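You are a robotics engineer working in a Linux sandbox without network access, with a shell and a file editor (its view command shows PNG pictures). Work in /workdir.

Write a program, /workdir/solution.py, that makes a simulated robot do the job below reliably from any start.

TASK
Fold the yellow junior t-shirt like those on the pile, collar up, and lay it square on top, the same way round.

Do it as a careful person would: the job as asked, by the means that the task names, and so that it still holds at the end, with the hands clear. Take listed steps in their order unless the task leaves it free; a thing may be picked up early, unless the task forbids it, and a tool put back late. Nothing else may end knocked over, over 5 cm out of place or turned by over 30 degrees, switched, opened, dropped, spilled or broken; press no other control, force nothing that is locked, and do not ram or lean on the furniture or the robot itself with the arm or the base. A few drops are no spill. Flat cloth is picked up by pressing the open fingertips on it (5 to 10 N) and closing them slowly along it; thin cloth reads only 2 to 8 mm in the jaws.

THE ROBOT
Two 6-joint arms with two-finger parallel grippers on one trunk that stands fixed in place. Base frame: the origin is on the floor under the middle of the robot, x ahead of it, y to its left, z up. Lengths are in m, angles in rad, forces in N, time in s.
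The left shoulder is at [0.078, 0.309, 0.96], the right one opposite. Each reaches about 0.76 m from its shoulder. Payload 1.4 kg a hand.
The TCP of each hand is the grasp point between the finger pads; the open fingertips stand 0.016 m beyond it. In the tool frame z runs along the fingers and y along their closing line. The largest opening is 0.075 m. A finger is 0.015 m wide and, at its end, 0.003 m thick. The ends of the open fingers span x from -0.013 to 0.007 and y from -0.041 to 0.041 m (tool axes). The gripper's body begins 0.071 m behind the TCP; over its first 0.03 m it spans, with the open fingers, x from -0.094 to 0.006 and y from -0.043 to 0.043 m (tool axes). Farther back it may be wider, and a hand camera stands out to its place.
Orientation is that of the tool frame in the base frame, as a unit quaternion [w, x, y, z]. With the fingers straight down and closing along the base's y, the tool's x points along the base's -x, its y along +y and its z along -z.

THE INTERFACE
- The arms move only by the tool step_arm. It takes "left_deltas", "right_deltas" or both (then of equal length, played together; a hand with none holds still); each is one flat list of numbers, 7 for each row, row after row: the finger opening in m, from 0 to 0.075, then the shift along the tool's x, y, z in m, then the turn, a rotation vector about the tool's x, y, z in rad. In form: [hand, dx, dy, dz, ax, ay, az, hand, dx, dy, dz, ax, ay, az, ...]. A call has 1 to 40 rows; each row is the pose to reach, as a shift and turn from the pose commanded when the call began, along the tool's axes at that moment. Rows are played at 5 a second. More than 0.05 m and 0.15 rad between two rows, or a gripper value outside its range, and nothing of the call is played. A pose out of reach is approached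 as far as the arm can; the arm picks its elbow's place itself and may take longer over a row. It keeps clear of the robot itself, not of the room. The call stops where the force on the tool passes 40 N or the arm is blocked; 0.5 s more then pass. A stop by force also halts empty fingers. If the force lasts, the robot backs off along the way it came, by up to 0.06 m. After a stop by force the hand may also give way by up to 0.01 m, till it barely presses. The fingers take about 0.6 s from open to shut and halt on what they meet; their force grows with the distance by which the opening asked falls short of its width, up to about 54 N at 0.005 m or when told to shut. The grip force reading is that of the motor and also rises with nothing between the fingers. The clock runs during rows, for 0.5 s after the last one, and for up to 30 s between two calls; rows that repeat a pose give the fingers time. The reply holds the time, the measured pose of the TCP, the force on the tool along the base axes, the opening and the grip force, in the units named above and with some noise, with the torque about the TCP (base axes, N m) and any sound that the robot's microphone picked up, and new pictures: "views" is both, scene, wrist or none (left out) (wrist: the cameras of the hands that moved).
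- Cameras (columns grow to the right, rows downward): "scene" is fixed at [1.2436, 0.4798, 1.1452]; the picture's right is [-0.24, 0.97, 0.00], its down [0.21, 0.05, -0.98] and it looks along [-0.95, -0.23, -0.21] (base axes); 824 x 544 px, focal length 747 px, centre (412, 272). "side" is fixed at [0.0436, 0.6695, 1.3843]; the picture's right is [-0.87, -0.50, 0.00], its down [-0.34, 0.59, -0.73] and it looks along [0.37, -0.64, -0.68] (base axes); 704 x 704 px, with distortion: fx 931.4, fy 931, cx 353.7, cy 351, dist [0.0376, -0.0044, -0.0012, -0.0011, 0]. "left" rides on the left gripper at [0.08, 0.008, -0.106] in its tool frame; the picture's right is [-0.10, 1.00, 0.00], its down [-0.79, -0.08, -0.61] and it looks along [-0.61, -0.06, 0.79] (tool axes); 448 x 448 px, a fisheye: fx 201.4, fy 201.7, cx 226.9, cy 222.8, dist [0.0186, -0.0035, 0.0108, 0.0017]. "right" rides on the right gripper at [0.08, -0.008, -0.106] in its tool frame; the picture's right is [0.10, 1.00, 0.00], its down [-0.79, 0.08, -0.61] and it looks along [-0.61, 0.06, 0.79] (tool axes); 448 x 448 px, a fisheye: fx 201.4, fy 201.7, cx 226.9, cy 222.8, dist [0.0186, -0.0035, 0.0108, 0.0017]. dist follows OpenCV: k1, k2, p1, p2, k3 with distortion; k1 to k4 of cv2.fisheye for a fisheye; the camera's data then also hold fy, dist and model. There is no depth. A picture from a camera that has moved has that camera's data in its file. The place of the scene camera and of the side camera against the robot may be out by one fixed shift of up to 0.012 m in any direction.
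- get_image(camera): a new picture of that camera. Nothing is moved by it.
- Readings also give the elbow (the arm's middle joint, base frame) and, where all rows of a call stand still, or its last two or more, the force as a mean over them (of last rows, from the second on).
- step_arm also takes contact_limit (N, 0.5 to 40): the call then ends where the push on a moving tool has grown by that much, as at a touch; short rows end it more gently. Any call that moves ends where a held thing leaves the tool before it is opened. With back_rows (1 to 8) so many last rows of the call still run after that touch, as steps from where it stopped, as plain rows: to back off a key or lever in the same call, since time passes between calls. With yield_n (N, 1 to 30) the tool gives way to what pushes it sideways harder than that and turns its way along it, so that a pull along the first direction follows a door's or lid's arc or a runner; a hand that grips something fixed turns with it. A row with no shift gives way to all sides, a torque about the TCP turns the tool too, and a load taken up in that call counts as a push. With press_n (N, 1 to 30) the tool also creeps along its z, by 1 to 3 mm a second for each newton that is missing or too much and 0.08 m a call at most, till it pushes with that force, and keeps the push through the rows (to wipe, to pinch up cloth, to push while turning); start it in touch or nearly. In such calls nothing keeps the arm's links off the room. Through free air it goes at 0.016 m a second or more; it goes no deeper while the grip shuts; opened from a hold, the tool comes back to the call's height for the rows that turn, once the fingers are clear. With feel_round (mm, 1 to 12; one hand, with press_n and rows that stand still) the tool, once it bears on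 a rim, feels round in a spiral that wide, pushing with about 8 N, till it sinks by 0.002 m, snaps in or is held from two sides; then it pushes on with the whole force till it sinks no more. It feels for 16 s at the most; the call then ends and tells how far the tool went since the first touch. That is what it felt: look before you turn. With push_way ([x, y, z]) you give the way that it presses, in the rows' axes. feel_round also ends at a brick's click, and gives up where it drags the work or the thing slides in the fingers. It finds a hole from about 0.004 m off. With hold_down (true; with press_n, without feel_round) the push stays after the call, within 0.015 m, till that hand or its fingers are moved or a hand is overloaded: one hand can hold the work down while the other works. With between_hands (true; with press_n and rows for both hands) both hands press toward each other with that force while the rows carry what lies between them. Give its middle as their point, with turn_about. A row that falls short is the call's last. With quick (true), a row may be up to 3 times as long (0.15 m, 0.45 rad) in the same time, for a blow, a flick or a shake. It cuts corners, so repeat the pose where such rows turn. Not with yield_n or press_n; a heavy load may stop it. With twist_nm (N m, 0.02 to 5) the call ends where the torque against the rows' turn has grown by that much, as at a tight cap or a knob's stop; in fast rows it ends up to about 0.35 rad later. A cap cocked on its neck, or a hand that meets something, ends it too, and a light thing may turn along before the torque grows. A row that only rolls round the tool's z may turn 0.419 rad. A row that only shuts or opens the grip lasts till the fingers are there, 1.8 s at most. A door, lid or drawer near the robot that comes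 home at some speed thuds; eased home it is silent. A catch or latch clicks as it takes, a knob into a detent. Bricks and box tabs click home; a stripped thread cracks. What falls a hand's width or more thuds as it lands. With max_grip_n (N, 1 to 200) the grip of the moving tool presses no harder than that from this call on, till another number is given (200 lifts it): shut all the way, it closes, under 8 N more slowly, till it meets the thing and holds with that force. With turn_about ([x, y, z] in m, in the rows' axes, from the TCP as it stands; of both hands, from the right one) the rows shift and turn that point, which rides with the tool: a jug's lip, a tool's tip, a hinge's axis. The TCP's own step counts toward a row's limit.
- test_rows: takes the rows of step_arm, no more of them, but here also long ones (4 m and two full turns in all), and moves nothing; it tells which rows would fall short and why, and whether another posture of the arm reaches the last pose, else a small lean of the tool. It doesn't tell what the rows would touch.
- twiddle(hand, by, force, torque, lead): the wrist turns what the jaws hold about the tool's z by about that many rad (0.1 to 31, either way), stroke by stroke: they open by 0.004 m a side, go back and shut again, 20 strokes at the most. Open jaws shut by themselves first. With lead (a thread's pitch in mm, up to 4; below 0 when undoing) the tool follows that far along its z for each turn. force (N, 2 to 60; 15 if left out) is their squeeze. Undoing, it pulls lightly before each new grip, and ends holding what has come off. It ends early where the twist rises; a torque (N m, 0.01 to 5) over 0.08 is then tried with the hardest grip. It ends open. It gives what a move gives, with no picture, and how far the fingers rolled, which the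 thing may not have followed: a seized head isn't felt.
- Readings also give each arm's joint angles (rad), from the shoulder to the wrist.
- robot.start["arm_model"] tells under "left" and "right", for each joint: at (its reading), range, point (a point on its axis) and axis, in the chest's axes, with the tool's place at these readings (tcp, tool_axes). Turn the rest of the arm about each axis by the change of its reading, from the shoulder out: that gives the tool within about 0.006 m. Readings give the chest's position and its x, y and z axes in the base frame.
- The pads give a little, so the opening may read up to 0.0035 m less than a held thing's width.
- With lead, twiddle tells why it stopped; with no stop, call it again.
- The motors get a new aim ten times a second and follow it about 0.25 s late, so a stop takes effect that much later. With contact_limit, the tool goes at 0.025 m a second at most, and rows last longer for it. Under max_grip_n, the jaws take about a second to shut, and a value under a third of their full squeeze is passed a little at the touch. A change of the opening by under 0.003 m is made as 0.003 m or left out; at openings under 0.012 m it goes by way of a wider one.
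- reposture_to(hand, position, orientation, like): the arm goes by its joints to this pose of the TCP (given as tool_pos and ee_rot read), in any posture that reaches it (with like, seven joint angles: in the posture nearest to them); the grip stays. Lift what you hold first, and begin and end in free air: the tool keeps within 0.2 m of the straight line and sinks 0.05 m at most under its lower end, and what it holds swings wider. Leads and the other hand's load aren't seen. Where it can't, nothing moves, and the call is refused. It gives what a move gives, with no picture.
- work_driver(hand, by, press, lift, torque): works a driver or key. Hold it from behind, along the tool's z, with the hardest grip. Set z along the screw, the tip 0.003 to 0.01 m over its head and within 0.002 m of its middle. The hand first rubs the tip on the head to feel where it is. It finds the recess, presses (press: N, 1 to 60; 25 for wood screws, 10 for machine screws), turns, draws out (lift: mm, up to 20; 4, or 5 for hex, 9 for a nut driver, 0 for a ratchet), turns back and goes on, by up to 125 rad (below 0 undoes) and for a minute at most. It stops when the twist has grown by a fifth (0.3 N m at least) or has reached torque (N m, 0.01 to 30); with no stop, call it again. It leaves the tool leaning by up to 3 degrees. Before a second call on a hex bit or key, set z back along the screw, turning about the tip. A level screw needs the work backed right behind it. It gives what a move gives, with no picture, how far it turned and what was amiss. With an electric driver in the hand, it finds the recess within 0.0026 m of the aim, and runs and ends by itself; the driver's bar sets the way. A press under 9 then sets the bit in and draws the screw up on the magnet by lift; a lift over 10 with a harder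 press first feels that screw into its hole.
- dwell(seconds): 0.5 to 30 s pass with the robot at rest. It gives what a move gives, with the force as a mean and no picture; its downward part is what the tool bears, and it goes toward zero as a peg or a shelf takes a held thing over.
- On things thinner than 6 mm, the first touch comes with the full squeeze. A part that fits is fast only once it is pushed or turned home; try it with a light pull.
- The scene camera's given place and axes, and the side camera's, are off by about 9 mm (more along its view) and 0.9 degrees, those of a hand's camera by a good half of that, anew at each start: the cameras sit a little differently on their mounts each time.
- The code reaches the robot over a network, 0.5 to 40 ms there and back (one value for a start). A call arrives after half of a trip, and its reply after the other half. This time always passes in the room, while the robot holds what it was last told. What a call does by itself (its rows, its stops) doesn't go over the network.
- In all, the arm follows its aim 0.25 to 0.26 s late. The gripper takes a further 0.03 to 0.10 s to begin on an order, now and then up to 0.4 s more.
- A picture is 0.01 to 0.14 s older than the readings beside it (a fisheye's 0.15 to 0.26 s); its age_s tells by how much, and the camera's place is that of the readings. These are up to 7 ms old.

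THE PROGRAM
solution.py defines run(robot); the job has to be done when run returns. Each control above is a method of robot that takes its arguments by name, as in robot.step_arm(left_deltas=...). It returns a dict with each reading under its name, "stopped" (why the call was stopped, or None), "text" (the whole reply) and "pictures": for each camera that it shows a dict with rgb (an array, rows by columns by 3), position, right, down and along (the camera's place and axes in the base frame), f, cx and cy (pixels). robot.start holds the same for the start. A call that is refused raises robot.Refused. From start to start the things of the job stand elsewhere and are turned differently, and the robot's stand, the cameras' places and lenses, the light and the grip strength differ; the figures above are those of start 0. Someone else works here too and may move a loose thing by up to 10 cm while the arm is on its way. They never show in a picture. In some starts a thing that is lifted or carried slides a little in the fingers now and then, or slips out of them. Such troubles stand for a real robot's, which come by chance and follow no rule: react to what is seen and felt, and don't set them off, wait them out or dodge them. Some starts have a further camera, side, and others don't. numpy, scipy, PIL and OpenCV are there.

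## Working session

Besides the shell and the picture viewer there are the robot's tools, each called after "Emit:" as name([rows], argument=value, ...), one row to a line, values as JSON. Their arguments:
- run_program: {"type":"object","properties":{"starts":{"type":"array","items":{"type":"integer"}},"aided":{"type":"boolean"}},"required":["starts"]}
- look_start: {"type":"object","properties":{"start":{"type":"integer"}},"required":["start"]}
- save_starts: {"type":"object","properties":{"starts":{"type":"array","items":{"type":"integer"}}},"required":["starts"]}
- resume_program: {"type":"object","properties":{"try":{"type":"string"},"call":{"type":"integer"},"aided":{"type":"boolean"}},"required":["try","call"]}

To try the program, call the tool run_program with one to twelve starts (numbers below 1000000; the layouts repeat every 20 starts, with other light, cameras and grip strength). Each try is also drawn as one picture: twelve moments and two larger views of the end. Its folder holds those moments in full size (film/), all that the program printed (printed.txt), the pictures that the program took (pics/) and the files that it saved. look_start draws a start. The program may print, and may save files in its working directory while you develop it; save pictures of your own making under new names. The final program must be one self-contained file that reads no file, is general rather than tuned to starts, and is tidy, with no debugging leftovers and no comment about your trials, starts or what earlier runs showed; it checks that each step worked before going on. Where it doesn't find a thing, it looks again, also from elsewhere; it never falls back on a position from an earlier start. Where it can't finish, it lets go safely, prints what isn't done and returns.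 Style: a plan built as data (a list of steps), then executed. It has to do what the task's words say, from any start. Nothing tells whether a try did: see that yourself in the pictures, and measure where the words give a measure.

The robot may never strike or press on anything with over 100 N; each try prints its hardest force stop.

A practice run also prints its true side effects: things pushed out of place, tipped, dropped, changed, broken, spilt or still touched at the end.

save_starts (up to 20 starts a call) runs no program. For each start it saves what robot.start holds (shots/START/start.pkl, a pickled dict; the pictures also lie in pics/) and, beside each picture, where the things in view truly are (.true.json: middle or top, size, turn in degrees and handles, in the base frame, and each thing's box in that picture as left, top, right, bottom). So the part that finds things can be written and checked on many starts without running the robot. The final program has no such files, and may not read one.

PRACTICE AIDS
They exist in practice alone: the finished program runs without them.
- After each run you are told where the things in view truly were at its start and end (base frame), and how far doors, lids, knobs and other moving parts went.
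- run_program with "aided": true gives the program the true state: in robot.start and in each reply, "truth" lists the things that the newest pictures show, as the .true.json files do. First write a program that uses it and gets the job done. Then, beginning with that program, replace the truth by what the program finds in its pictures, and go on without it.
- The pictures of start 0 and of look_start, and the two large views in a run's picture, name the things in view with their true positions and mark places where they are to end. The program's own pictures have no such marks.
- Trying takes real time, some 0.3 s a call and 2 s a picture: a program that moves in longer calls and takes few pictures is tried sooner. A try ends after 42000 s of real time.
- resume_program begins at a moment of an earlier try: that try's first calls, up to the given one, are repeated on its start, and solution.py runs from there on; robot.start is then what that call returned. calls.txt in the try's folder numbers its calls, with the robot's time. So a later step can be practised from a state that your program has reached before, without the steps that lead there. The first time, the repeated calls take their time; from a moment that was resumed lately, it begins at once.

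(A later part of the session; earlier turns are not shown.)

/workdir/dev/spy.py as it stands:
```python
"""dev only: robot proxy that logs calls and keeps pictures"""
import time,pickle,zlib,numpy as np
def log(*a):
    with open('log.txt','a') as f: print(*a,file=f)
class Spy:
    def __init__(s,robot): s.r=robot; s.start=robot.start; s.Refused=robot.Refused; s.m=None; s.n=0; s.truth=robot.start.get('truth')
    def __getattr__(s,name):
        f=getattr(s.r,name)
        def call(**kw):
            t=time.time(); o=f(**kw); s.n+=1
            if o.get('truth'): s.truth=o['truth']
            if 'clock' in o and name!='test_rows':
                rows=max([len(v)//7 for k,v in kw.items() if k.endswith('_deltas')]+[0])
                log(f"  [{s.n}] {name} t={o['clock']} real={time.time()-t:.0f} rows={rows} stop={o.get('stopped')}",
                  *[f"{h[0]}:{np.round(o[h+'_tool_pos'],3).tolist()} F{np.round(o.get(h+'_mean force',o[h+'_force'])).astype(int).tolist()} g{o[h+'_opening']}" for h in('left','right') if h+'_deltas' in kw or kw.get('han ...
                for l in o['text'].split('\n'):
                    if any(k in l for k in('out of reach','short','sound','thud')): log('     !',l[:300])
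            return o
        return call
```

```bash
cd /workdir; ls runs | tail -15; cat runs/110_start320/printed.txt; cat runs/110_start320/calls.txt | cut -c1-220 | tail -60; cat dev/devrun.py; cat dev/driver.py
```

```text
109_start278
109_start284
109_start300
110_start320
110_start321
110_start322
110_start323
110_start324
110_start325
110_start326
110_start327
110_start328
110_start329
110_start330
110_start331
Could not fold the shirt in half: a hand got too little cloth
Could not fold its sides under and lay it on the pile: the shirt is not folded in half
Could not open the shirt out: a hand got too little cloth
Could not fold its sides under and lay it on the pile: the shirt is not folded in half
Could not open the shirt out: a hand got too little cloth
Could not open the shirt out: the cloth slipped out of a hand
Could not lay the shirt down: a move ended early (stopped in row 14 (left hand): the arm was blocked; the commanded pose is now the measured one)
Could not make room to spread the shirt: the pile is not in sight
Could not make room to spread the shirt: the pile is not in sight
Could not make room to spread the shirt: the pile is not in sight
Could not slide the pile back to its place: the pile is not in sight
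Could not slide the pile back to its place: the pile is not in sight
Could not slide the pile back to its place: the pile is not in sight
Not done: make room to spread the shirt; open the shirt out; spread the shirt flat; make room to fold it; fold the shirt in half; have the pile where both hands reach it; fold its sides under and lay it on the pile; pat the folded shirt even; slide the pile back to its place
585 1237.4 s step_arm
586 1244.4 s step_arm
587 1245.7 s step_arm
588 1246.9 s step_arm
589 1249.2 s step_arm
590 1250.0 s step_arm
591 1253.0 s step_arm
592 1256.6 s step_arm
593 1264.8 s step_arm
594 1266.8 s step_arm
595 1268.0 s step_arm
596 1271.6 s step_arm
597 1277.6 s step_arm
598 1279.4 s step_arm
599 1282.6 s step_arm
600 1289.8 s step_arm
601 1291.3 s step_arm
602 1295.4 s step_arm
603 1298.1 s step_arm
604 1299.0 s step_arm
605 1304.8 s step_arm
606 1306.3 s step_arm
607 1310.4 s step_arm
608 1313.1 s step_arm
609 1314.0 s step_arm
610 1319.8 s step_arm
611 1321.3 s step_arm
612 1325.4 s step_arm
613 1328.2 s step_arm
614 1329.1 s step_arm
615 1330.9 s step_arm
616 1338.8 s step_arm
617 1340.0 s step_arm
618 1340.7 s step_arm
619 1341.5 s step_arm
620 1342.2 s step_arm
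621 1350.8 s step_arm
622 1354.9 s step_arm
623 1356.4 s step_arm
624 1357.6 s step_arm
625 1358.3 s step_arm
626 1359.1 s step_arm
627 1359.8 s step_arm
628 1361.4 s step_arm
629 1363.3 s step_arm
630 1369.9 s step_arm
631 1372.0 s step_arm
632 1374.5 s step_arm
633 1378.8 s step_arm
634 1379.8 s step_arm
635 1385.5 s step_arm
636 1387.7 s step_arm
637 1390.2 s step_arm
638 1394.5 s step_arm
639 1395.5 s step_arm
640 1401.2 s step_arm
641 1403.3 s step_arm
642 1405.9 s step_arm
643 1410.2 s step_arm
644 1411.3 s step_arm
"""dev only: checkpoints and logging around the job"""
import sys,os,glob,pickle,copyreg,time,traceback; sys.path.insert(0,'/workdir/dev')
import main
from main import *
from spy import Spy,log
np.set_printoptions(precision=3,suppress=True,linewidth=200)
def P(p): return '(%.3f %.3f %.0f)'%(*p.middle[:2],np.degrees(wrap(p.heading)))
def truth(job):
    T=job.motion.robot.truth or []
    sh=[t for t in T if t['name'].startswith('yellow')]; pl=sorted([t for t in T if t['name'].startswith('folded')],key=lambda t:-t['centre'][2])
    return (sh[0] if sh else None),(Place(at(pl[0]['centre'],0),rad(pl[0]['yaw']+90)) if pl else None)
class Pk(pickle.Pickler):
    def __init__(s,f,keep): super().__init__(f); s.keep=keep
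    def reducer_override(s,o):
        if isinstance(o,Spy): return (type(None),())
        if isinstance(o,View) and not any(o is k for k in s.keep): return (copyreg._reconstructor,(View,object,None),{k:v for k,v in o.__dict__.items() if k not in('rgb','clear','yellow','red','green')})
        return NotImplemented
def key(r): return '%.1f_%.3f_%.3f'%(r['clock'],r['left_tool_pos'][0],r['right_tool_pos'][1])
def save(job,tag,extra=None,keep=8):
    r=job.motion.reply; job.motion.reply={k:v for k,v in r.items() if k!='pictures'}
    with open(f'ck_{tag}_{key(r)}.pkl','wb') as f: Pk(f,job.calibration.views[-keep:]).dump((job,extra,job.motion.robot.n,job.motion.robot.truth))
    job.motion.reply=r; log(f'== CK {tag} call {job.motion.robot.n} t={r["clock"]}')
def start(robot):
    spy=Spy(robot)
    if robot.start['clock']==0: return Job(spy),None
    s=os.getcwd().split('_start')[1]; c=[]
    for f in glob.glob(f'/workdir/runs/*_start{s}/ck_*.pkl'):
        t,x,y=map(float,f[:-4].split('_')[-3:]); c.append((abs(t-robot.start['clock'])*.002+abs(x-robot.start['left_tool_pos'][0])+abs(y-robot.start['right_tool_pos'][1]),-os.path.getmtime(f),f))
    d,_,f=min(c); job,extra,spy.n,_=pickle.load(open(f,'rb')); log('resumed',f,d)
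    job.motion.robot=spy; job.motion.reply=robot.start
    return job,extra
def load(run,tag):
    f=sorted(glob.glob(f'/workdir/runs/{run}/ck_{tag}_*.pkl'),key=os.path.getmtime)[-1]; job,extra,n,T=pickle.load(open(f,'rb'))
    class R: truth=T
    for a in job.arms.values():
        if len(a.errors)==18: a.errors=np.r_[a.errors,0,0,0]; a.nominal_base=a.__dict__.pop('base')
    job.motion.robot=R; return job,extra
def L(job): return [(*t['centre'][:2],(t['yaw']+270)%360-180) for t in sorted([t for t in job.motion.robot.truth if t['name'].startswith('folded')],key=lambda t:-t['centre'][2])]
def layers(job): return ' '.join('(%.3f %.3f %.0f)'%l for l in L(job))

def brief(job):
    sh,_=truth(job)
    return 'open %.2f hem %s sleeves %s neck %s'%(sh['lies_open'],*[np.array(sh['own_corners'])[k:k+2].tolist() for k in(0,2)],sh['neck'])+' corners %s top %s'%(sh['corners'],sh['top_z']) if sh else '-'
def hook(job,tag):
    if tag=='hang': job.motion.robot.get_image(camera='scene'); job.motion.robot.get_image(camera='right')
    elif tag=='setback': job.motion.robot.get_image(camera='scene'); return
    elif tag=='pushed': log('  pile',P(job.pile),'true',layers(job)); return
    else: log('  truth',brief(job),'pile',P(job.pile),layers(job))
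    job.count=getattr(job,'count',0)+1; save(job,tag+(str(job.count) if tag=='hang' else ''),keep=4)
Job.log=Motion.log=staticmethod(log); Job.hook=hook

def steps(job,*names):
    try:
        for n in names: log('>>',n); getattr(job,n)()
        log('>> done')
    except Exception as e:
        log('>> FAILED',repr(e),traceback.format_exc()[-600:])
    import resource; log('mem',resource.getrusage(0).ru_maxrss//1024,'cpu',round(time.process_time()))
def number(): return int(os.getcwd().split('_start')[1].split('_')[0])

def go(job,first=0):
    job.__dict__.setdefault('failures',0)
    try: execute(job,first); log('>> done')
    except Exception as e: log('>> CRASH',repr(e),traceback.format_exc()[-900:])
    log('  final',brief(job),layers(job))

def snap(m):
    for c in HANDS: m.robot.get_image(camera=c)
def closeups():
    take,lg=Job.take,Motion.let_go
    def take2(s,*a,**k): take(s,*a,**k); snap(s.motion)
    def let_go(m,hands,*a): snap(m); lg(m,hands,*a); snap(m)
    Job.take=take2; Motion.let_go=let_go

def lay(job,path,film=False,speed=.11,width=.16,lean=20,**kw):
    """from the 'hang' checkpoint of the last fold"""
    m=job.motion; mid=(m.pose('left').tip+m.pose('right').tip)/2; u=unit(job.pile.heading)
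    goal=Place(job.pile.middle+((mid-job.pile.middle)@u)*u,job.pile.heading)
    W=[waypoints(Laying(width,lean,PILE_TOP,[p[:3]],(0,0),0),crosswise(Place(goal.middle+(p[3] if len(p)>3 else 0)*u,goal.heading)))[0] for p in path]
    for part in ([[w] for w in W] if film else [W]):
        job.carry(part,speed=speed,exact=True,**kw)
        if film:
            m.robot.get_image(camera='scene')
            log('   at',*[np.round((m.arms[h].pose(m.reached(h)).tip-at(job.pile.middle,PILE_TOP))@turn(2,job.pile.heading-np.pi/2),3) for h in HANDS],*[np.round(np.degrees(np.arcsin(m.pose(h).frame[:,2]@unit(job.pile.heading-np.pi/2)))) for h in HANDS])
    m.let_go(HANDS,.025); job.middle,job.top_print=job.pile.middle,(np.zeros(3),0.); job.inspect()
def runno(): return int(os.path.basename(os.getcwd()).split('_')[0])
def report(m,paths):
    for h,(p,f) in paths.items():
        w=bearing(p.tip[1]-p.tip[0]); T=[t for t in m.trace if t[0]==h]; e=np.array([t[1]-t[2] for t in T])
        W=bearing(np.array([f[max(1,min(k,5))] for k in range(7)])) if len(paths)==1 else np.full(7,w)
        ends=Pusher.FINGERTIPS@p.frame[3].T; lead=ends[(ends@unit(W[3])).argmax()]; z=p.frame[3][:,2]; I=lambda v:np.round(np.asarray(v)).astype(int).tolist()
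        log('    how',dict(z=I(e[:6,2]*1e3),al=I((e*unit(W)).sum(1)[:6]*1e3),lead=I((lead[2]-ends[:,2].min())*1e3),tilt=I(np.degrees(np.arctan2(z@unit(W[3]),-z[2]))),lean=I(np.degrees(np.arctan2(z@unit(W[3]+np.pi/2),-z[2]))),cam=I(np.degrees(wrap(bearing(-p.frame[3][:,0]*-1)-W[3]))),end=I(T[5][1][:2]*1e3)))
Motion.report=report

def lay2(job,path=None,film=False,speed=.11,back=0.,**kw):
    """from the 'hang' checkpoint of the last fold, with the stops after the first"""
    m=job.motion; mid=(m.pose('left').tip+m.pose('right').tip)/2; u=unit(job.pile.heading)
    goal=Place(job.pile.middle+((mid-job.pile.middle)@u-.005-back)*u,job.pile.heading)
    W=waypoints(ON_PILE._replace(path=path or ON_PILE.path[1:],**kw),crosswise(goal))
    for part in ([[w] for w in W] if film else [W]):
        job.carry(part,speed=speed,exact=True)
        if film:
            m.robot.get_image(camera=film)
            log('   at',*[np.round((m.arms[h].pose(m.reached(h)).tip-at(job.pile.middle,PILE_TOP))@turn(2,job.pile.heading-np.pi/2),3) for h in HANDS],*[np.round(np.degrees(np.arcsin(m.pose(h).frame[:,2]@unit(job.pile.heading-np.pi/2)))) for h in HANDS])
    m.let_go(HANDS,.025); job.middle,job.top_print=job.pile.middle,(np.zeros(3),0.); job.inspect()
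import sys; sys.path.insert(0,'/workdir/dev')
from devrun import *
def run(robot):
    job,_=start(robot); go(job)
```

```bash
cd /workdir; cat src/c_view.py; cat dev/t_z3.py; cat dev/t_plan.py
```

```text
# ---------------------------------------------------------------- the hand cameras

class Lens:
    """A hand camera: its fisheye and where it rides on the hand."""

    JAWS = 0.015  # pictures are taken at this opening
    # The outline of the own gripper in the picture.
    GRIPPER = np.array([[200, 187], [250, 187], [264, 214], [305, 258], [318, 295], [345, 315], [347, 358],
                        [305, 380], [310, 448], [150, 448], [155, 382], [116, 358], [114, 318], [140, 292],
                        [150, 258], [188, 215]])

    def __init__(self, picture, hand):
        self.centre, self.focal = np.array([picture["cx"], picture["cy"]]), np.array([picture["f"], picture["fy"]])
        self.distortion = [*picture["dist"][::-1], 1]
        axes = Rotation.from_matrix(np.column_stack([picture[k] for k in ("right", "down", "along")])).as_matrix()
        self.mount = Pose((picture["position"] - hand.tip) @ hand.frame, hand.frame.T @ axes)
        self.sight = self.rays(np.indices(picture["rgb"].shape[:2])[::-1].transpose(1, 2, 0))
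        self.clear = cv2.fillPoly((self.sight[..., 2] > np.cos(1.09)).astype(np.uint8), [self.GRIPPER], 0)

    def bend(self, angle):
        return angle * np.polyval(self.distortion, angle ** 2)

    def rays(self, pixels):
        """Unit rays in the camera's axes."""
        flat = (pixels - self.centre) / self.focal
        seen = length(flat)[..., None] + 1e-12
        angles = np.linspace(0, 1.4, 400)
        angle = np.interp(seen, self.bend(angles), angles)
        return np.concatenate([np.sin(angle) * flat / seen, np.cos(angle)], -1)

    def pixels(self, rays):
        radius = length(rays[..., :2])[..., None] + 1e-12
        angle = np.minimum(np.arctan2(radius, rays[..., 2:]), 1.6)
        return self.bend(angle) * rays[..., :2] / radius * self.focal + self.centre

    def vantages(self, arm, points, over):
        """Postures for a look at the points from above a spot, with the cost of each."""
        shifts = np.arange(-0.15, 0.16, 0.05)
        yaw, tilt, x, y, z = combinations(rad(np.arange(-90, 91, 30)), rad(np.arange(-15, 61, 15)),
                                          shifts, shifts, [1.04, 1.09, 1.14])
        heading = bearing(over - arm.base)
        places = at(over, 0) + np.column_stack([x, y, z])
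        frames = downward(heading + yaw, tilt, heading)
        tips = places - frames @ self.mount.tip
        q, _, freedom = arm.postures(tips, frames)
        pixels = self.pixels((points - places[:, None]) @ frames @ self.mount.frame)
        depth = cv2.distanceTransform(np.pad(self.clear, 1), cv2.DIST_L2, 3)[1:-1, 1:-1]
        shown = np.minimum(1, cv2.remap(depth, pixels.astype(np.float32), None, cv2.INTER_LINEAR) / 20).mean(1)
        fault = 40 * np.maximum(0, 0.15 - freedom) + 100 * np.maximum(0, TRAVEL - tips[:, 2])
        return q, 3 * (1 - shown) + 12 * (x ** 2 + y ** 2) + z - 1 + 0.02 * yaw ** 2 + fault


class View:
    """A picture from a hand camera, with the camera's true place."""

    def __init__(self, hand, lens, rgb, readings, arms):
        self.hand, self.lens, self.rgb, self.q = hand, lens, rgb, readings[hand]
        self.weight = arms[hand].weight(self.q)
        tip, frame = arms[hand].pose(self.q)
        self.position, self.axes = tip + frame @ lens.mount.tip, frame @ lens.mount.frame
        self.clear = self.unobstructed(readings, arms)
        self.yellow, self.red, self.green = self.colours()

    def pixels(self, points):
        return self.lens.pixels((points - self.position) @ self.axes)

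    def sample(self, image, points):
        """The image's values where the points (a grid of them) appear."""
        return cv2.remap(image.astype(np.float32), self.pixels(points).astype(np.float32), None, cv2.INTER_LINEAR)

    def ground(self, pixels, z):
        """The points at height z that the pixels show."""
        rays = self.lens.rays(np.asarray(pixels, float)) @ self.axes.T
        return self.position + rays * (z - self.position[2]) / np.minimum(rays[..., 2:], -1e-3)

    def unobstructed(self, readings, arms):
        """The pixels that show neither the lens's rim nor the robot's arms."""
        clear = self.lens.clear > 0
        arm, q = arms[other(self.hand)], readings[other(self.hand)]
        for centre, radius in zip(arm.balls(q + arm.errors[:6]), Arm.BALLS[:, 4] + 0.025):
            local = (centre - self.position) @ self.axes
            distance = np.linalg.norm(local)
            clear &= self.lens.sight @ local < np.sqrt(max(distance ** 2 - radius ** 2, 0))
        return clear

    def colours(self):
        """Masks of the shirts and of the red and the green of their print, with the colour cast taken out."""
        rgb = cv2.GaussianBlur(self.rgb, (0, 0), 0.7).astype(np.float32) + 4
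        below = self.clear & (self.lens.sight @ self.axes[2] < -0.4)
        pale = below & (rgb.min(-1) > 0.7 * rgb.max(-1))
        grey = np.median(rgb[pale], axis=0) if pale.sum() > 500 else np.full(3, 128.0)
        red, green, blue = np.moveaxis(rgb / grey, -1, 0)
        strongest = np.maximum(red, green)
        limit = np.where(rgb.max(-1) > 250, 0.85, 0.62)
        yellow = self.clear & (strongest > 0.16) & ((blue < limit * strongest) | (red < 0.88 * green))
        holes, _ = ndimage.label(ndimage.binary_fill_holes(yellow) & ~yellow)
        yellow |= (np.bincount(holes.ravel()) < 200)[holes]
        inner = ndimage.binary_erosion(yellow)
        tone = np.log(red / green)
        tone -= np.median(tone[inner & below]) if (inner & below).sum() > 500 else 0.18
        return yellow, inner & (tone > 0.27), inner & (tone < -0.19)

    def landmarks(self):
        """Rays and descriptors of landmarks, and whether each belongs to the room rather than a shirt."""
        grey = cv2.createCLAHE(2, (4, 4)).apply(cv2.cvtColor(self.rgb, cv2.COLOR_RGB2GRAY))
        points, looks = cv2.SIFT_create(700, contrastThreshold=0.02).detectAndCompute(grey, self.clear.astype(np.uint8))
        pixels = np.array([point.pt for point in points]).reshape(-1, 2) - 0.25
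        looks = np.sqrt(looks / looks.sum(1, keepdims=True)) if points else np.zeros((0, 128))
        near_cloth = ndimage.binary_dilation(self.yellow, iterations=8)
        return self.lens.rays(pixels), looks, ~near_cloth[tuple(pixels.astype(int).T[::-1])]


def shared_landmarks(first, second, landmarks):
    """Pairs of rays under which two views see the same landmarks."""
    (rays, looks, _), (other_rays, other_looks, _) = landmarks[first], landmarks[second]
    if min(len(rays), len(other_rays)) < 6:
        return np.zeros((0, 2, 3))
    likeness = looks @ other_looks.T
    index, partner = np.arange(len(likeness)), likeness.argmax(1)
    mutual = likeness.argmax(0)[partner] == index
    best = likeness[index, partner]
    likeness[index, partner] = 0
    pairs = np.stack([rays, other_rays[partner]], 1)
    baseline = second.position - first.position
    miss = (np.cross(baseline, pairs[:, 0] @ first.axes.T) * (pairs[:, 1] @ second.axes.T)).sum(1)
    good = mutual & (1 - best < 0.55 * (1 - likeness.max(1))) & (abs(miss) < 0.16 * length(baseline))
    return pairs[good][:50] if good.sum() >= 6 and length(baseline) > 0.04 else pairs[:0]


def fingertip_ray(views):
    """The ray to the point between the fingertips, which stay dark in all pictures of one camera."""
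    left, top = 186, 170
    lit = np.percentile([view.rgb[top:top + 62, left:left + 80].max(-1) for view in views], 80, axis=0)
    lit = cv2.resize(lit, None, fx=4, fy=4, interpolation=cv2.INTER_CUBIC)
    labels, count = ndimage.label(lit < (np.percentile(lit[-50:], 20) + np.percentile(lit[:100], 25)) / 2)
    if count < 2:
        return None
    ends = []
    for label in np.argsort(np.bincount(labels.ravel())[1:])[-2:] + 1:
        rows, columns = np.nonzero(labels == label)
        ends.append([columns[rows < rows.min() + 16].mean(), rows.min()])
    ends = (np.array(ends) + 0.5) / 4 - 0.5 + [left, top]
    return views[0].lens.rays(ends.mean(0)) if 18 < abs(ends[0, 0] - ends[1, 0]) < 34 else None


class Calibration:
    """Finds the arms' errors from landmarks that several pictures share."""

    EDGE = np.array([0.010, 0.0, 0.0])  # the fingertips' edge that the camera sees, from their middle

    def __init__(self, arms):
        self.arms = arms
        self.views = []
        self.landmarks = {}
        self.links = np.zeros((0, 2), int)
        self.rays = np.zeros((0, 2, 3))
        self.fingertips = {}
        self.ties = []

    def forget_shirts(self):
        """Drop the landmarks on the shirts, which may have moved since."""
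        self.landmarks = {view: [part[marks[2]] for part in marks] for view, marks in self.landmarks.items()}

    def add(self, view):
        self.landmarks[view] = view.landmarks()
        for number, earlier in enumerate(self.views):
            pairs = shared_landmarks(earlier, view, self.landmarks)
            self.rays = np.concatenate([self.rays, pairs])
            self.links = np.concatenate([self.links, np.tile([number, len(self.views)], (len(pairs), 1))])
        self.views.append(view)

    def tie(self, views, pixels, z):
        """Note that these pixels all show one point on the level z."""
        if len(views) > 1:
            self.ties.append(([self.views.index(view) for view in views],
                              np.array([view.lens.rays(pixel) for view, pixel in zip(views, pixels)]), z))

    def cameras(self, errors, views):
        """Places and axes of the cameras under these errors, and how far the fingertips are misread."""
        places, axes, offsets = np.zeros((len(views), 3)), np.zeros((len(views), 3, 3)), np.zeros((len(views), 3))
        for hand, own in zip(HANDS, errors.reshape(2, -1)):
            index = [i for i, view in enumerate(views) if view.hand == hand]
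            if index:
                q, weight = np.array([views[i].q for i in index]), np.array([views[i].weight for i in index])
                mount = views[index[0]].lens.mount
                tip, tool = self.arms[hand].pose(q + own[:6] + own[6:12] * weight)
                places[index] = tip + tool @ (mount.tip + own[15:18]) + own[18:] - self.arms[hand].errors[18:]
                axes[index] = tool @ spin(own[12:15]) @ mount.frame
                offsets[index] = tip + own[18:] - self.arms[hand].pose(q).tip
        return places, axes, offsets

    def misses(self, places, axes):
        """By what angle each pair of rays fails to meet."""
        rays = np.einsum("nkij,nkj->nki", axes[self.links], self.rays)
        normals = np.cross((places[self.links[:, 1]] - places[self.links[:, 0]])[:, None], rays)
        return (normals[:, 0] * rays[:, 1]).sum(1) / np.sqrt((normals ** 2).sum((1, 2)) + 1e-9)

    def tie_misses(self, places, axes):
        """By what angles the rays to each tied point pass it."""
        misses = [np.zeros(0)]
        for index, rays, z in self.ties:
            rays = np.einsum("nij,nj->ni", axes[index], rays)
            ranges = (z - places[index, 2:]) / rays[:, 2:]
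            point = np.average(places[index] + ranges * rays, axis=0, weights=ranges[:, 0] ** -4)
            misses.append((np.cross(rays, point - places[index]) / ranges).ravel())
        return np.concatenate(misses)

    def fingertip_misses(self, errors):
        """By how far each camera's ray to its own fingertips passes them."""
        misses = []
        for hand, own in zip(HANDS, errors.reshape(2, -1)):
            mount, ray = self.fingertips[hand]
            if ray is not None:
                misses.extend(np.cross(spin(own[12:15]) @ mount.frame @ ray, self.EDGE - mount.tip - own[15:18]))
        return np.array(misses)

    def fit(self, tolerances=(0.06, 0.03, 0.015, 0.008, 0.006, 0.005, 0.005)):
        usual, spread = np.tile(Arm.USUAL, 2), np.tile(Arm.SPREAD, 2)
        for hand in HANDS:
            if hand not in self.fingertips:
                views = [view for view in self.views if view.hand == hand]
                self.fingertips[hand] = views[0].lens.mount, fingertip_ray(views)

        def residuals(errors):
            places, axes, offsets = self.cameras(errors, self.views)
            return np.r_[self.misses(places, axes) / 0.005, self.tie_misses(places, axes) / 0.002,
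                         offsets.ravel() / 0.004 / np.sqrt(len(offsets)),
                         self.fingertip_misses(errors) / 0.0007, (errors - usual) / spread]

        errors = np.concatenate([self.arms[hand].errors for hand in HANDS])
        matched = len(self.links)
        tied = matched + sum(rays.size for _, rays, _ in self.ties)
        for tolerance in tolerances:
            now = residuals(errors)
            slopes = np.array([residuals(errors + 1e-4 * step) - now for step in np.diag(spread)]) / 1e-4
            trust = np.ones(len(now))
            trust[:matched] = (1 + (now[:matched] * 0.005 / tolerance) ** 2) ** -2
            trust[matched:tied] = 1 / (1 + abs(now[matched:tied]) * 0.002 / tolerance)
            errors = errors - spread * np.linalg.solve((slopes * trust) @ slopes.T, (slopes * trust) @ now)
        for hand, own in zip(HANDS, errors.reshape(2, -1)):
            self.arms[hand].errors = own
        self.place(self.views)

    def place(self, views):
        errors = np.concatenate([self.arms[hand].errors for hand in HANDS])
        for view, position, axes, _ in zip(views, *self.cameras(errors, views)):
            view.position, view.axes = position, axes
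from t_plan import *
arms,T,pile,sh=get(0); m=M(arms); print('edges',T.edges.round(3).tolist(),P(pile),sh['centre'])
pu=Pusher(arms,T,pile,Pusher.LADEN); po=Pusher(arms,T,pile,Pusher.BARE,outward=True)
H=places(np.arange(0.36,0.62,0.02),np.arange(-0.04,0.34,0.02),[35,45,55,65,75])
d=T.depth(rectangle(H,-.125,0,FOLD_LINE)[:,2]); d2=T.depth(rectangle(H,-.125,0,.155)[:,[0,2]])
ok=np.nonzero((d>.004)&(d<.035))[0]; hc=np.full(len(d),np.inf)
for i in ok:
    s=select(H,i); path=waypoints(IN_HALF._replace(width=.315),s)[:1]+[waypoints(IN_HALF._replace(width=.3),s)[k] for k in (1,-1)]
    hc[i]=strain(m,path,side_grip(s))
for i in np.argsort(hc)[:40]:
    s=select(H,i); path=waypoints(IN_HALF._replace(width=.3),s)
    print(P(s),'%.2f'%hc[i],'d %.3f'%d[i],d2[i].round(3),[round(m.choose(p)[1],1) for p in path],round(m.choose(side_grip(s),level=12)[1],1))
B=places(np.arange(0.36,0.72,0.02),np.arange(-0.2,0.42,0.02),[40,50,60,70,80,90,100,110]); c=(po.or_dragged(B)+pu.remaining(B))/2; c[T.depth(B.middle)<.09]=np.inf
R=[]
for j in np.nonzero(c<4)[0]:
    b=select(B,j); t=hc[ok]+80*overlap(IN_HALF,select(H,ok),b); k=t.argmin()
    if t[k]<6:
        mid,he=crosswise(b); path=waypoints(ON_PILE,Place(mid+turn(2,he)@[.006,-.016,0],he)); e=[m.choose(path[k],straight=True)[1] for k in(0,4,-1)]
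        R.append((c[j]+t[k]+sum(e),P(b),'out %.1f back %.1f'%(po.or_dragged(select(b,None))[0],pu.remaining(select(b,None))[0]),np.round(e,1),P(select(H,ok[k])),round(t[k],2),round(hc[ok[k]],2)))
for r in sorted(R,key=lambda r:r[0])[:25]: print(*r)
pickle.dump((H,hc,ok),open('/tmp/z3.pkl','wb'))
from surv import *
class M(Motion):
    def __init__(s,arms): s.arms=arms; s.aim={h:arms[h].parked for h in HANDS}
P=lambda p:'(%.2f %.2f %d)'%(*p.middle[:2],np.degrees(p.heading))
import os
def get(s):
    f=f'/tmp/tab{s}.pkl'
    if not os.path.exists(f):
        C,sh,pl=survey(s); pile=Place(at(pl['centre'],0),rad(pl['yaw']+90)); pickle.dump((C.arms,find_table(C.views,pile.middle),pile,sh),open(f,'wb'))
    return pickle.load(open(f,'rb'))
def sim(pu,p):
    L=[]
    for k in range(14):
        r=pu.next_stroke(p)
        if r is None: break
        st,h,(po,f)=r; z=po.frame[2][:,2]; L.append('%s%d:%d/%d'%(h[0],st.face,st.distance*1e3,np.degrees(np.arctan2(z@unit(bearing(f[2])),-z[2])))); p=pushed(p,st)
    d,an=misplacement(p,pu.goal); return f'{" ".join(L)} left {d:.3f} {np.degrees(an):.0f}',p
if __name__=='__main__':
  for s in map(int,sys.argv[1:]):
    arms,T,pile,sh=get(s); m=M(arms)
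    t=time.time(); pu=Pusher(arms,T,pile,Pusher.LADEN); po=Pusher(arms,T,pile,Pusher.BARE,outward=True); t0=time.time()-t; t=time.time(); A,B=folding_sites(m,T,po,pu); c=[float(q.remaining(Place(B.middle[None],B.heading[None]))[0]) for q in(po,pu)]; t=time.time()-t
    S1=spreading_site(m,T,[pile],BY_SLEEVES,-.02,.02); S2=spreading_site(m,T,[pile,B],BY_HEM,.08,.19)
    print(f'{s} pile {P(pile)} S1 {P(S1)} S2 {P(S2)} A {P(A)} B {P(B)} cost {c[0]:.2f} {c[1]:.2f} {t0:.0f}+{t:.0f}s')
    pb=Pusher(arms,T,B,Pusher.BARE); c=pb.remaining(select(pile,None))[0]; o,p=sim(pb,pile._replace(middle=(g:=pb.drag_goal(pile)))); o='%.2f %s '%(c,g)+o; print('    out',o,'| back',sim(pu,p)[0],flush=True)
```

```bash
cd /workdir/dev; cat judge.py; for r in 107 108 109; do diff <(sed -n '/^ON_PILE/,/^$/p;/^def side_grip/,/^$/p' src_$r/f_site.py) <(sed -n '/^ON_PILE/,/^$/p;/^def side_grip/,/^$/p' src_110/f_site.py); echo ---; done; diff <(sed -n '/def fold_onto_pile/,/def inspect/p' src_107/g_job.py) <(sed -n '/def fold_onto_pile/,/def inspect/p' src_110/g_job.py); diff <(sed -n '/def fold_onto_pile/,/def inspect/p' src_108/g_job.py) <(sed -n '/def fold_onto_pile/,/def inspect/p' src_110/g_job.py); rm -f ../v/s.png; python3 judge.py 400 107; ls -la ../v/s.png
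```

```text
#!/usr/bin/env python3
"""judge.py size RUN [starts]: top view (collar up, box = size of a pile shirt) from the last pictures that show the print"""
import sys,os,glob,types
from main import *
import geo
def view(f):
    c=geo.load(f); v=View.__new__(View); v.rgb=c['rgb']; v.position=np.array(c['position'])
    v.lens=Lens(c,Pose(np.zeros(3),np.eye(3))); v.axes=v.lens.mount.frame; v.clear=v.lens.clear>0; v.yellow,v.red,v.green=v.colours(); return v
ims=[]; Z=.826; n=400; R=.16; K=int(os.environ.get('K',1))
for d in sorted(glob.glob(f'/workdir/runs/{int(sys.argv[2]):03d}_start*')):
    s=d.split('start')[1]
    if sys.argv[3:] and s not in sys.argv[3:]: continue
    C=[]
    for f in sorted(glob.glob(d+'/pics/*_[lr]*.png'))[::-1][:int(os.environ.get('N',14))]:
        v=view(f); S=prints([v],Z,(.5,-.2),.6)
        if not S: continue
        p=place_of(S[:1],Z); a=np.linspace(R,-R,n); g=np.stack(np.meshgrid(a,a,[0.],indexing='ij'),-1)[:,:,0]@turn(2,p.heading).T+at(p.middle,Z)
        clear=v.sample(v.clear,g)[40:-40,60:-60].mean(); C.append((length(at(v.position-p.middle,0))+3*(1-clear),f,v,g))
    for _,f,v,g in sorted(C,key=lambda c:c[0])[:K]:
        m=ndimage.binary_opening(v.sample(v.yellow,g)>.5,disc(3)); L,_=ndimage.label(m); m=L==L[n//2,n//2]
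        (cx,cy),(w,h),an=cv2.minAreaRect(np.argwhere(m)[:,::-1].astype('f4'))
        if abs(an)>45: w,h,an=h,w,an-90*np.sign(an)
        px=2*R/(n-1); M=cv2.getRotationMatrix2D((cx,cy),an,1); M[:,2]+=[n/2-cx,n/2-cy]
        im=cv2.warpAffine(v.sample(v.rgb,g).astype('u1'),M,(n,n)); b=(HALF[::-1]/px).astype(int)
        cv2.rectangle(im,tuple((n//2-b).tolist()),tuple((n//2+b).tolist()),(255,0,255),1)
        cv2.putText(im,'%s %dx%d'%(s,h*px*1e3,w*px*1e3),(5,18),0,.6,(255,255,255),2); ims.append(im)
geo.sheet(ims,4,'/workdir/v/s.png',int(sys.argv[1]))
1,4c1,4
< ON_PILE = Laying(0.157, (28, 22), PILE_TOP, [
<     (-0.05, 0.345, 45, 0.005), (-0.05, (0.275, 0.265), 45, 0.005), (-0.01, (0.225, 0.218), 50, 0.005),
<     ((0.073, 0.083), (0.195, 0.192), 50, 0.005), ((0.137, 0.184), (0.166, 0.172), 50, 0.005),
<     ((0.098, 0.122), 0.135, 50, 0.003), ((0.038, 0.044), 0.1, 52), (-0.025, 0.07, 55), (-0.066, 0.035, 55)])
---
> ON_PILE = Laying(0.169, (28, 22), PILE_TOP, [
>     (-0.05, 0.345, 45, 0.005), (-0.05, (0.275, 0.265), 45, 0.005), (-0.011, (0.225, 0.218), 50, 0.005),
>     ((0.071, 0.081), (0.195, 0.192), 50, 0.005), ((0.133, 0.181), (0.166, 0.172), 50, 0.005),
>     ((0.095, 0.12), 0.135, 50, 0.003), ((0.037, 0.042), 0.1, 52), (-0.025, 0.07, 55), (-0.066, 0.035, 55)])
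9c9
<                    0.14, rad([28, 26]))
---
>                    0.152, rad([28, 26]))
---
1,4c1,4
< ON_PILE = Laying(0.157, (28, 22), PILE_TOP, [
<     (-0.05, 0.345, 45, 0.005), (-0.05, (0.275, 0.265), 45, 0.005), ((-0.012, -0.015), (0.225, 0.218), 50, 0.005),
<     ((0.066, 0.077), (0.195, 0.192), 50, 0.005), ((0.124, 0.173), (0.166, 0.172), 50, 0.005),
<     ((0.089, 0.114), 0.135, 50, 0.003), ((0.034, 0.038), 0.1, 52), (-0.026, 0.07, 55), ((-0.063, -0.067), 0.035, 55)])
---
> ON_PILE = Laying(0.169, (28, 22), PILE_TOP, [
>     (-0.05, 0.345, 45, 0.005), (-0.05, (0.275, 0.265), 45, 0.005), (-0.011, (0.225, 0.218), 50, 0.005),
>     ((0.071, 0.081), (0.195, 0.192), 50, 0.005), ((0.133, 0.181), (0.166, 0.172), 50, 0.005),
>     ((0.095, 0.12), 0.135, 50, 0.003), ((0.037, 0.042), 0.1, 52), (-0.025, 0.07, 55), (-0.066, 0.035, 55)])
9c9
<                    0.14, rad([28, 26]))
---
>                    0.152, rad([28, 26]))
---
2,4c2,4
<     (-0.05, 0.345, 45, 0.005), (-0.05, (0.275, 0.265), 45, 0.005), ((-0.012, -0.015), (0.225, 0.218), 50, 0.005),
<     ((0.066, 0.077), (0.195, 0.192), 50, 0.005), ((0.124, 0.173), (0.166, 0.172), 50, 0.005),
<     ((0.089, 0.114), 0.135, 50, 0.003), ((0.034, 0.038), 0.1, 52), (-0.026, 0.07, 55), ((-0.063, -0.067), 0.035, 55)])
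---
>     (-0.05, 0.345, 45, 0.005), (-0.05, (0.275, 0.265), 45, 0.005), (-0.011, (0.225, 0.218), 50, 0.005),
>     ((0.071, 0.081), (0.195, 0.192), 50, 0.005), ((0.133, 0.181), (0.166, 0.172), 50, 0.005),
>     ((0.095, 0.12), 0.135, 50, 0.003), ((0.037, 0.042), 0.1, 52), (-0.025, 0.07, 55), (-0.066, 0.035, 55)])
---
7c7
<         if not 0.195 < np.ptp(self.shirt.span(seen, 0.2)) < 0.26 or self.shirt.covers(seen, back + 0.012, 0.05, 0.135) < 0.96:
---
>         if not 0.21 < np.ptp(self.shirt.span(seen, 0.2)) < 0.26 or self.shirt.covers(seen, back + 0.012, 0.05, 0.135) < 0.96:
9,11c9,14
<         edge = self.shirt.span(Place(seen.middle + FOLD_LINE * unit(seen.heading + np.pi / 2), seen.heading), 0.02)[0]
<         grip = edge + 0.091 - 0.005 * self.failures
<         self.log('   edge %.3f' % edge)
---
>         left = unit(seen.heading + np.pi / 2)
>         aside = np.mean(self.shirt.span(Place(seen.middle + (back + 0.03) * unit(seen.heading), bearing(left)), 0.008))
>         seen = seen._replace(middle=seen.middle + np.clip(0.7 * aside + 0.003, -0.008, 0.008) * left)  # both flaps alike
>         edge = self.shirt.span(Place(seen.middle + FOLD_LINE * left, seen.heading), 0.02)[0]
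>         grip = edge + 0.085 - 0.004 * self.failures
>         self.log('   edge %.3f aside %.3f' % (edge, aside))
13c16
<         goal = Place(self.pile.middle + (grip - (front + back) / 2 + 0.009) * unit(self.pile.heading), self.pile.heading)
---
>         goal = Place(self.pile.middle + (grip - (front + back) / 2 + 0.013) * unit(self.pile.heading), self.pile.heading)
7c7
<         if not 0.195 < np.ptp(self.shirt.span(seen, 0.2)) < 0.26 or self.shirt.covers(seen, back + 0.012, 0.05, 0.135) < 0.96:
---
>         if not 0.21 < np.ptp(self.shirt.span(seen, 0.2)) < 0.26 or self.shirt.covers(seen, back + 0.012, 0.05, 0.135) < 0.96:
13c13
<         grip = edge + 0.091 - 0.005 * self.failures
---
>         grip = edge + 0.085 - 0.004 * self.failures
16c16
<         goal = Place(self.pile.middle + (grip - (front + back) / 2 + 0.009) * unit(self.pile.heading), self.pile.heading)
---
>         goal = Place(self.pile.middle + (grip - (front + back) / 2 + 0.013) * unit(self.pile.heading), self.pile.heading)
-rw-r--r-- 1 agent agent 1451981 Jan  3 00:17 ../v/s.png
```

View /workdir/v/s.png

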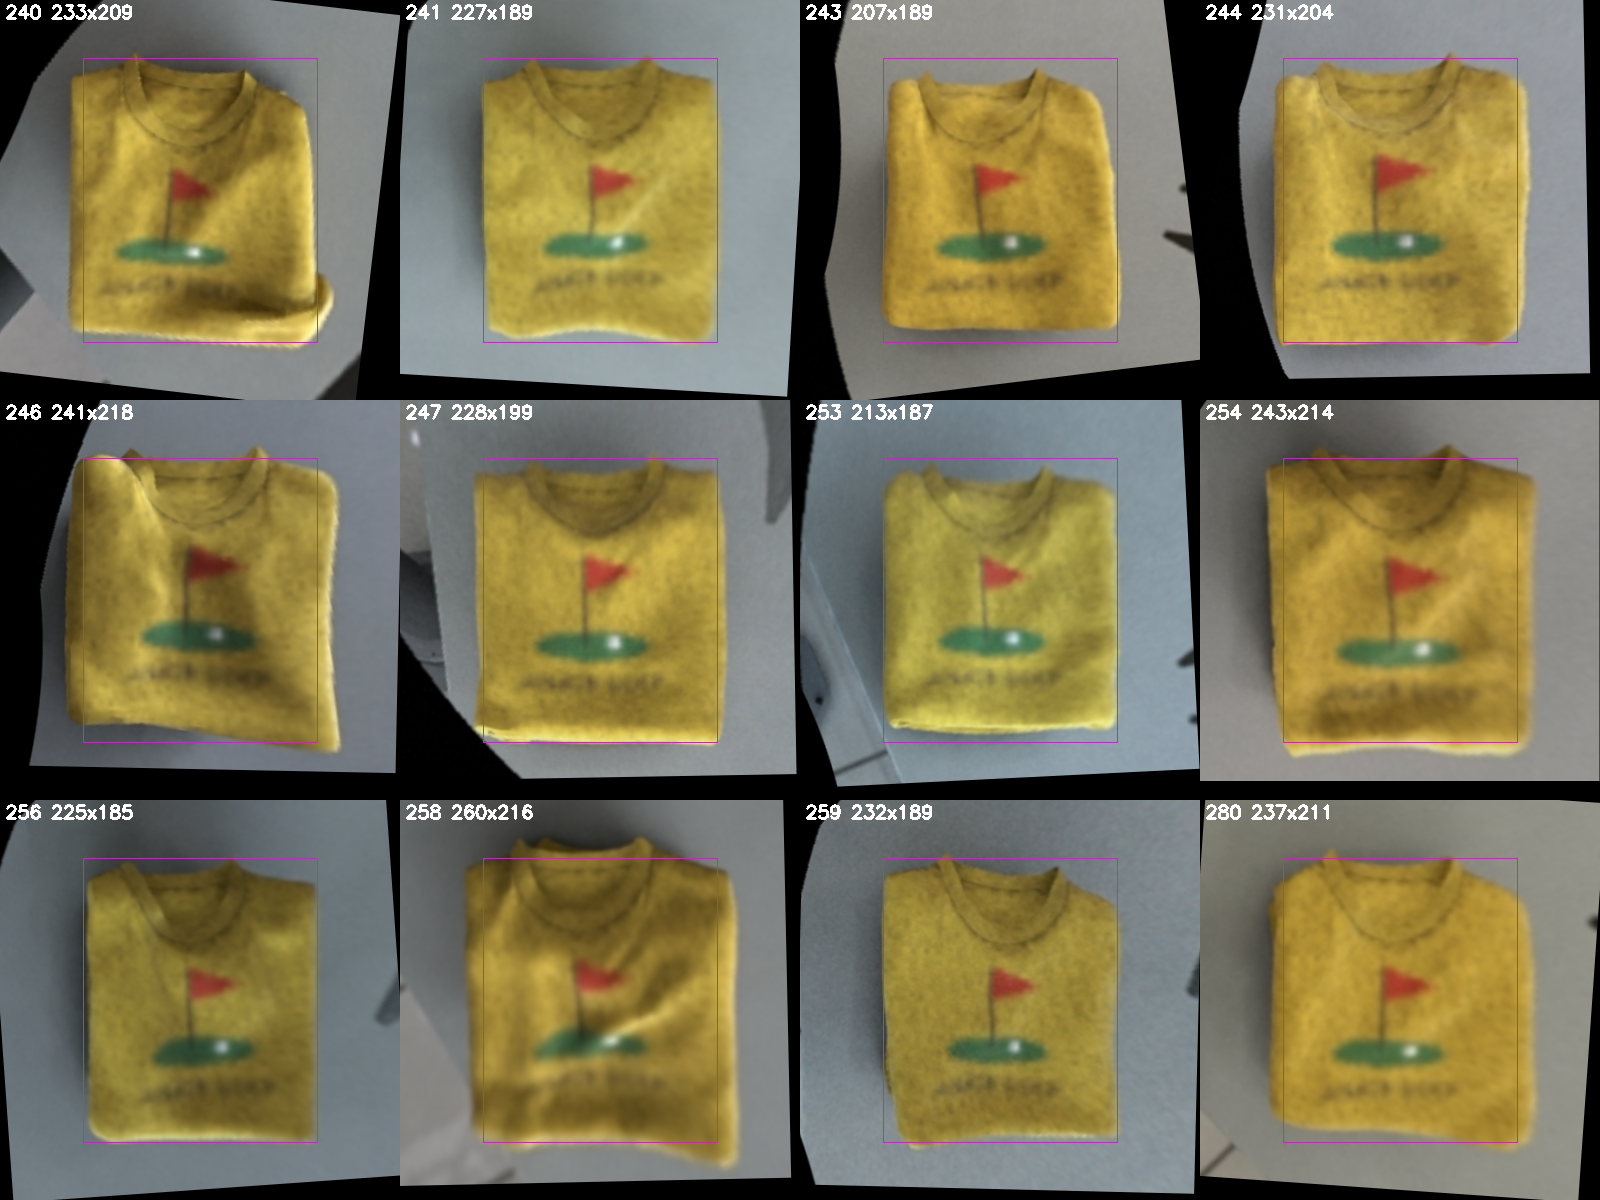

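```bash
cd /workdir/dev; rm -f ../v/s.png; python3 judge.py 330 108; mv ../v/s.png ../v/s108.png; python3 judge.py 330 109; mv ../v/s.png ../v/s109.png; python3 judge.py 330 110;  mv ../v/s.png ../v/s110.png; ls ../v/s1*.png
```

```text
../v/s1.png
../v/s108.png
../v/s109.png
../v/s110.png
```

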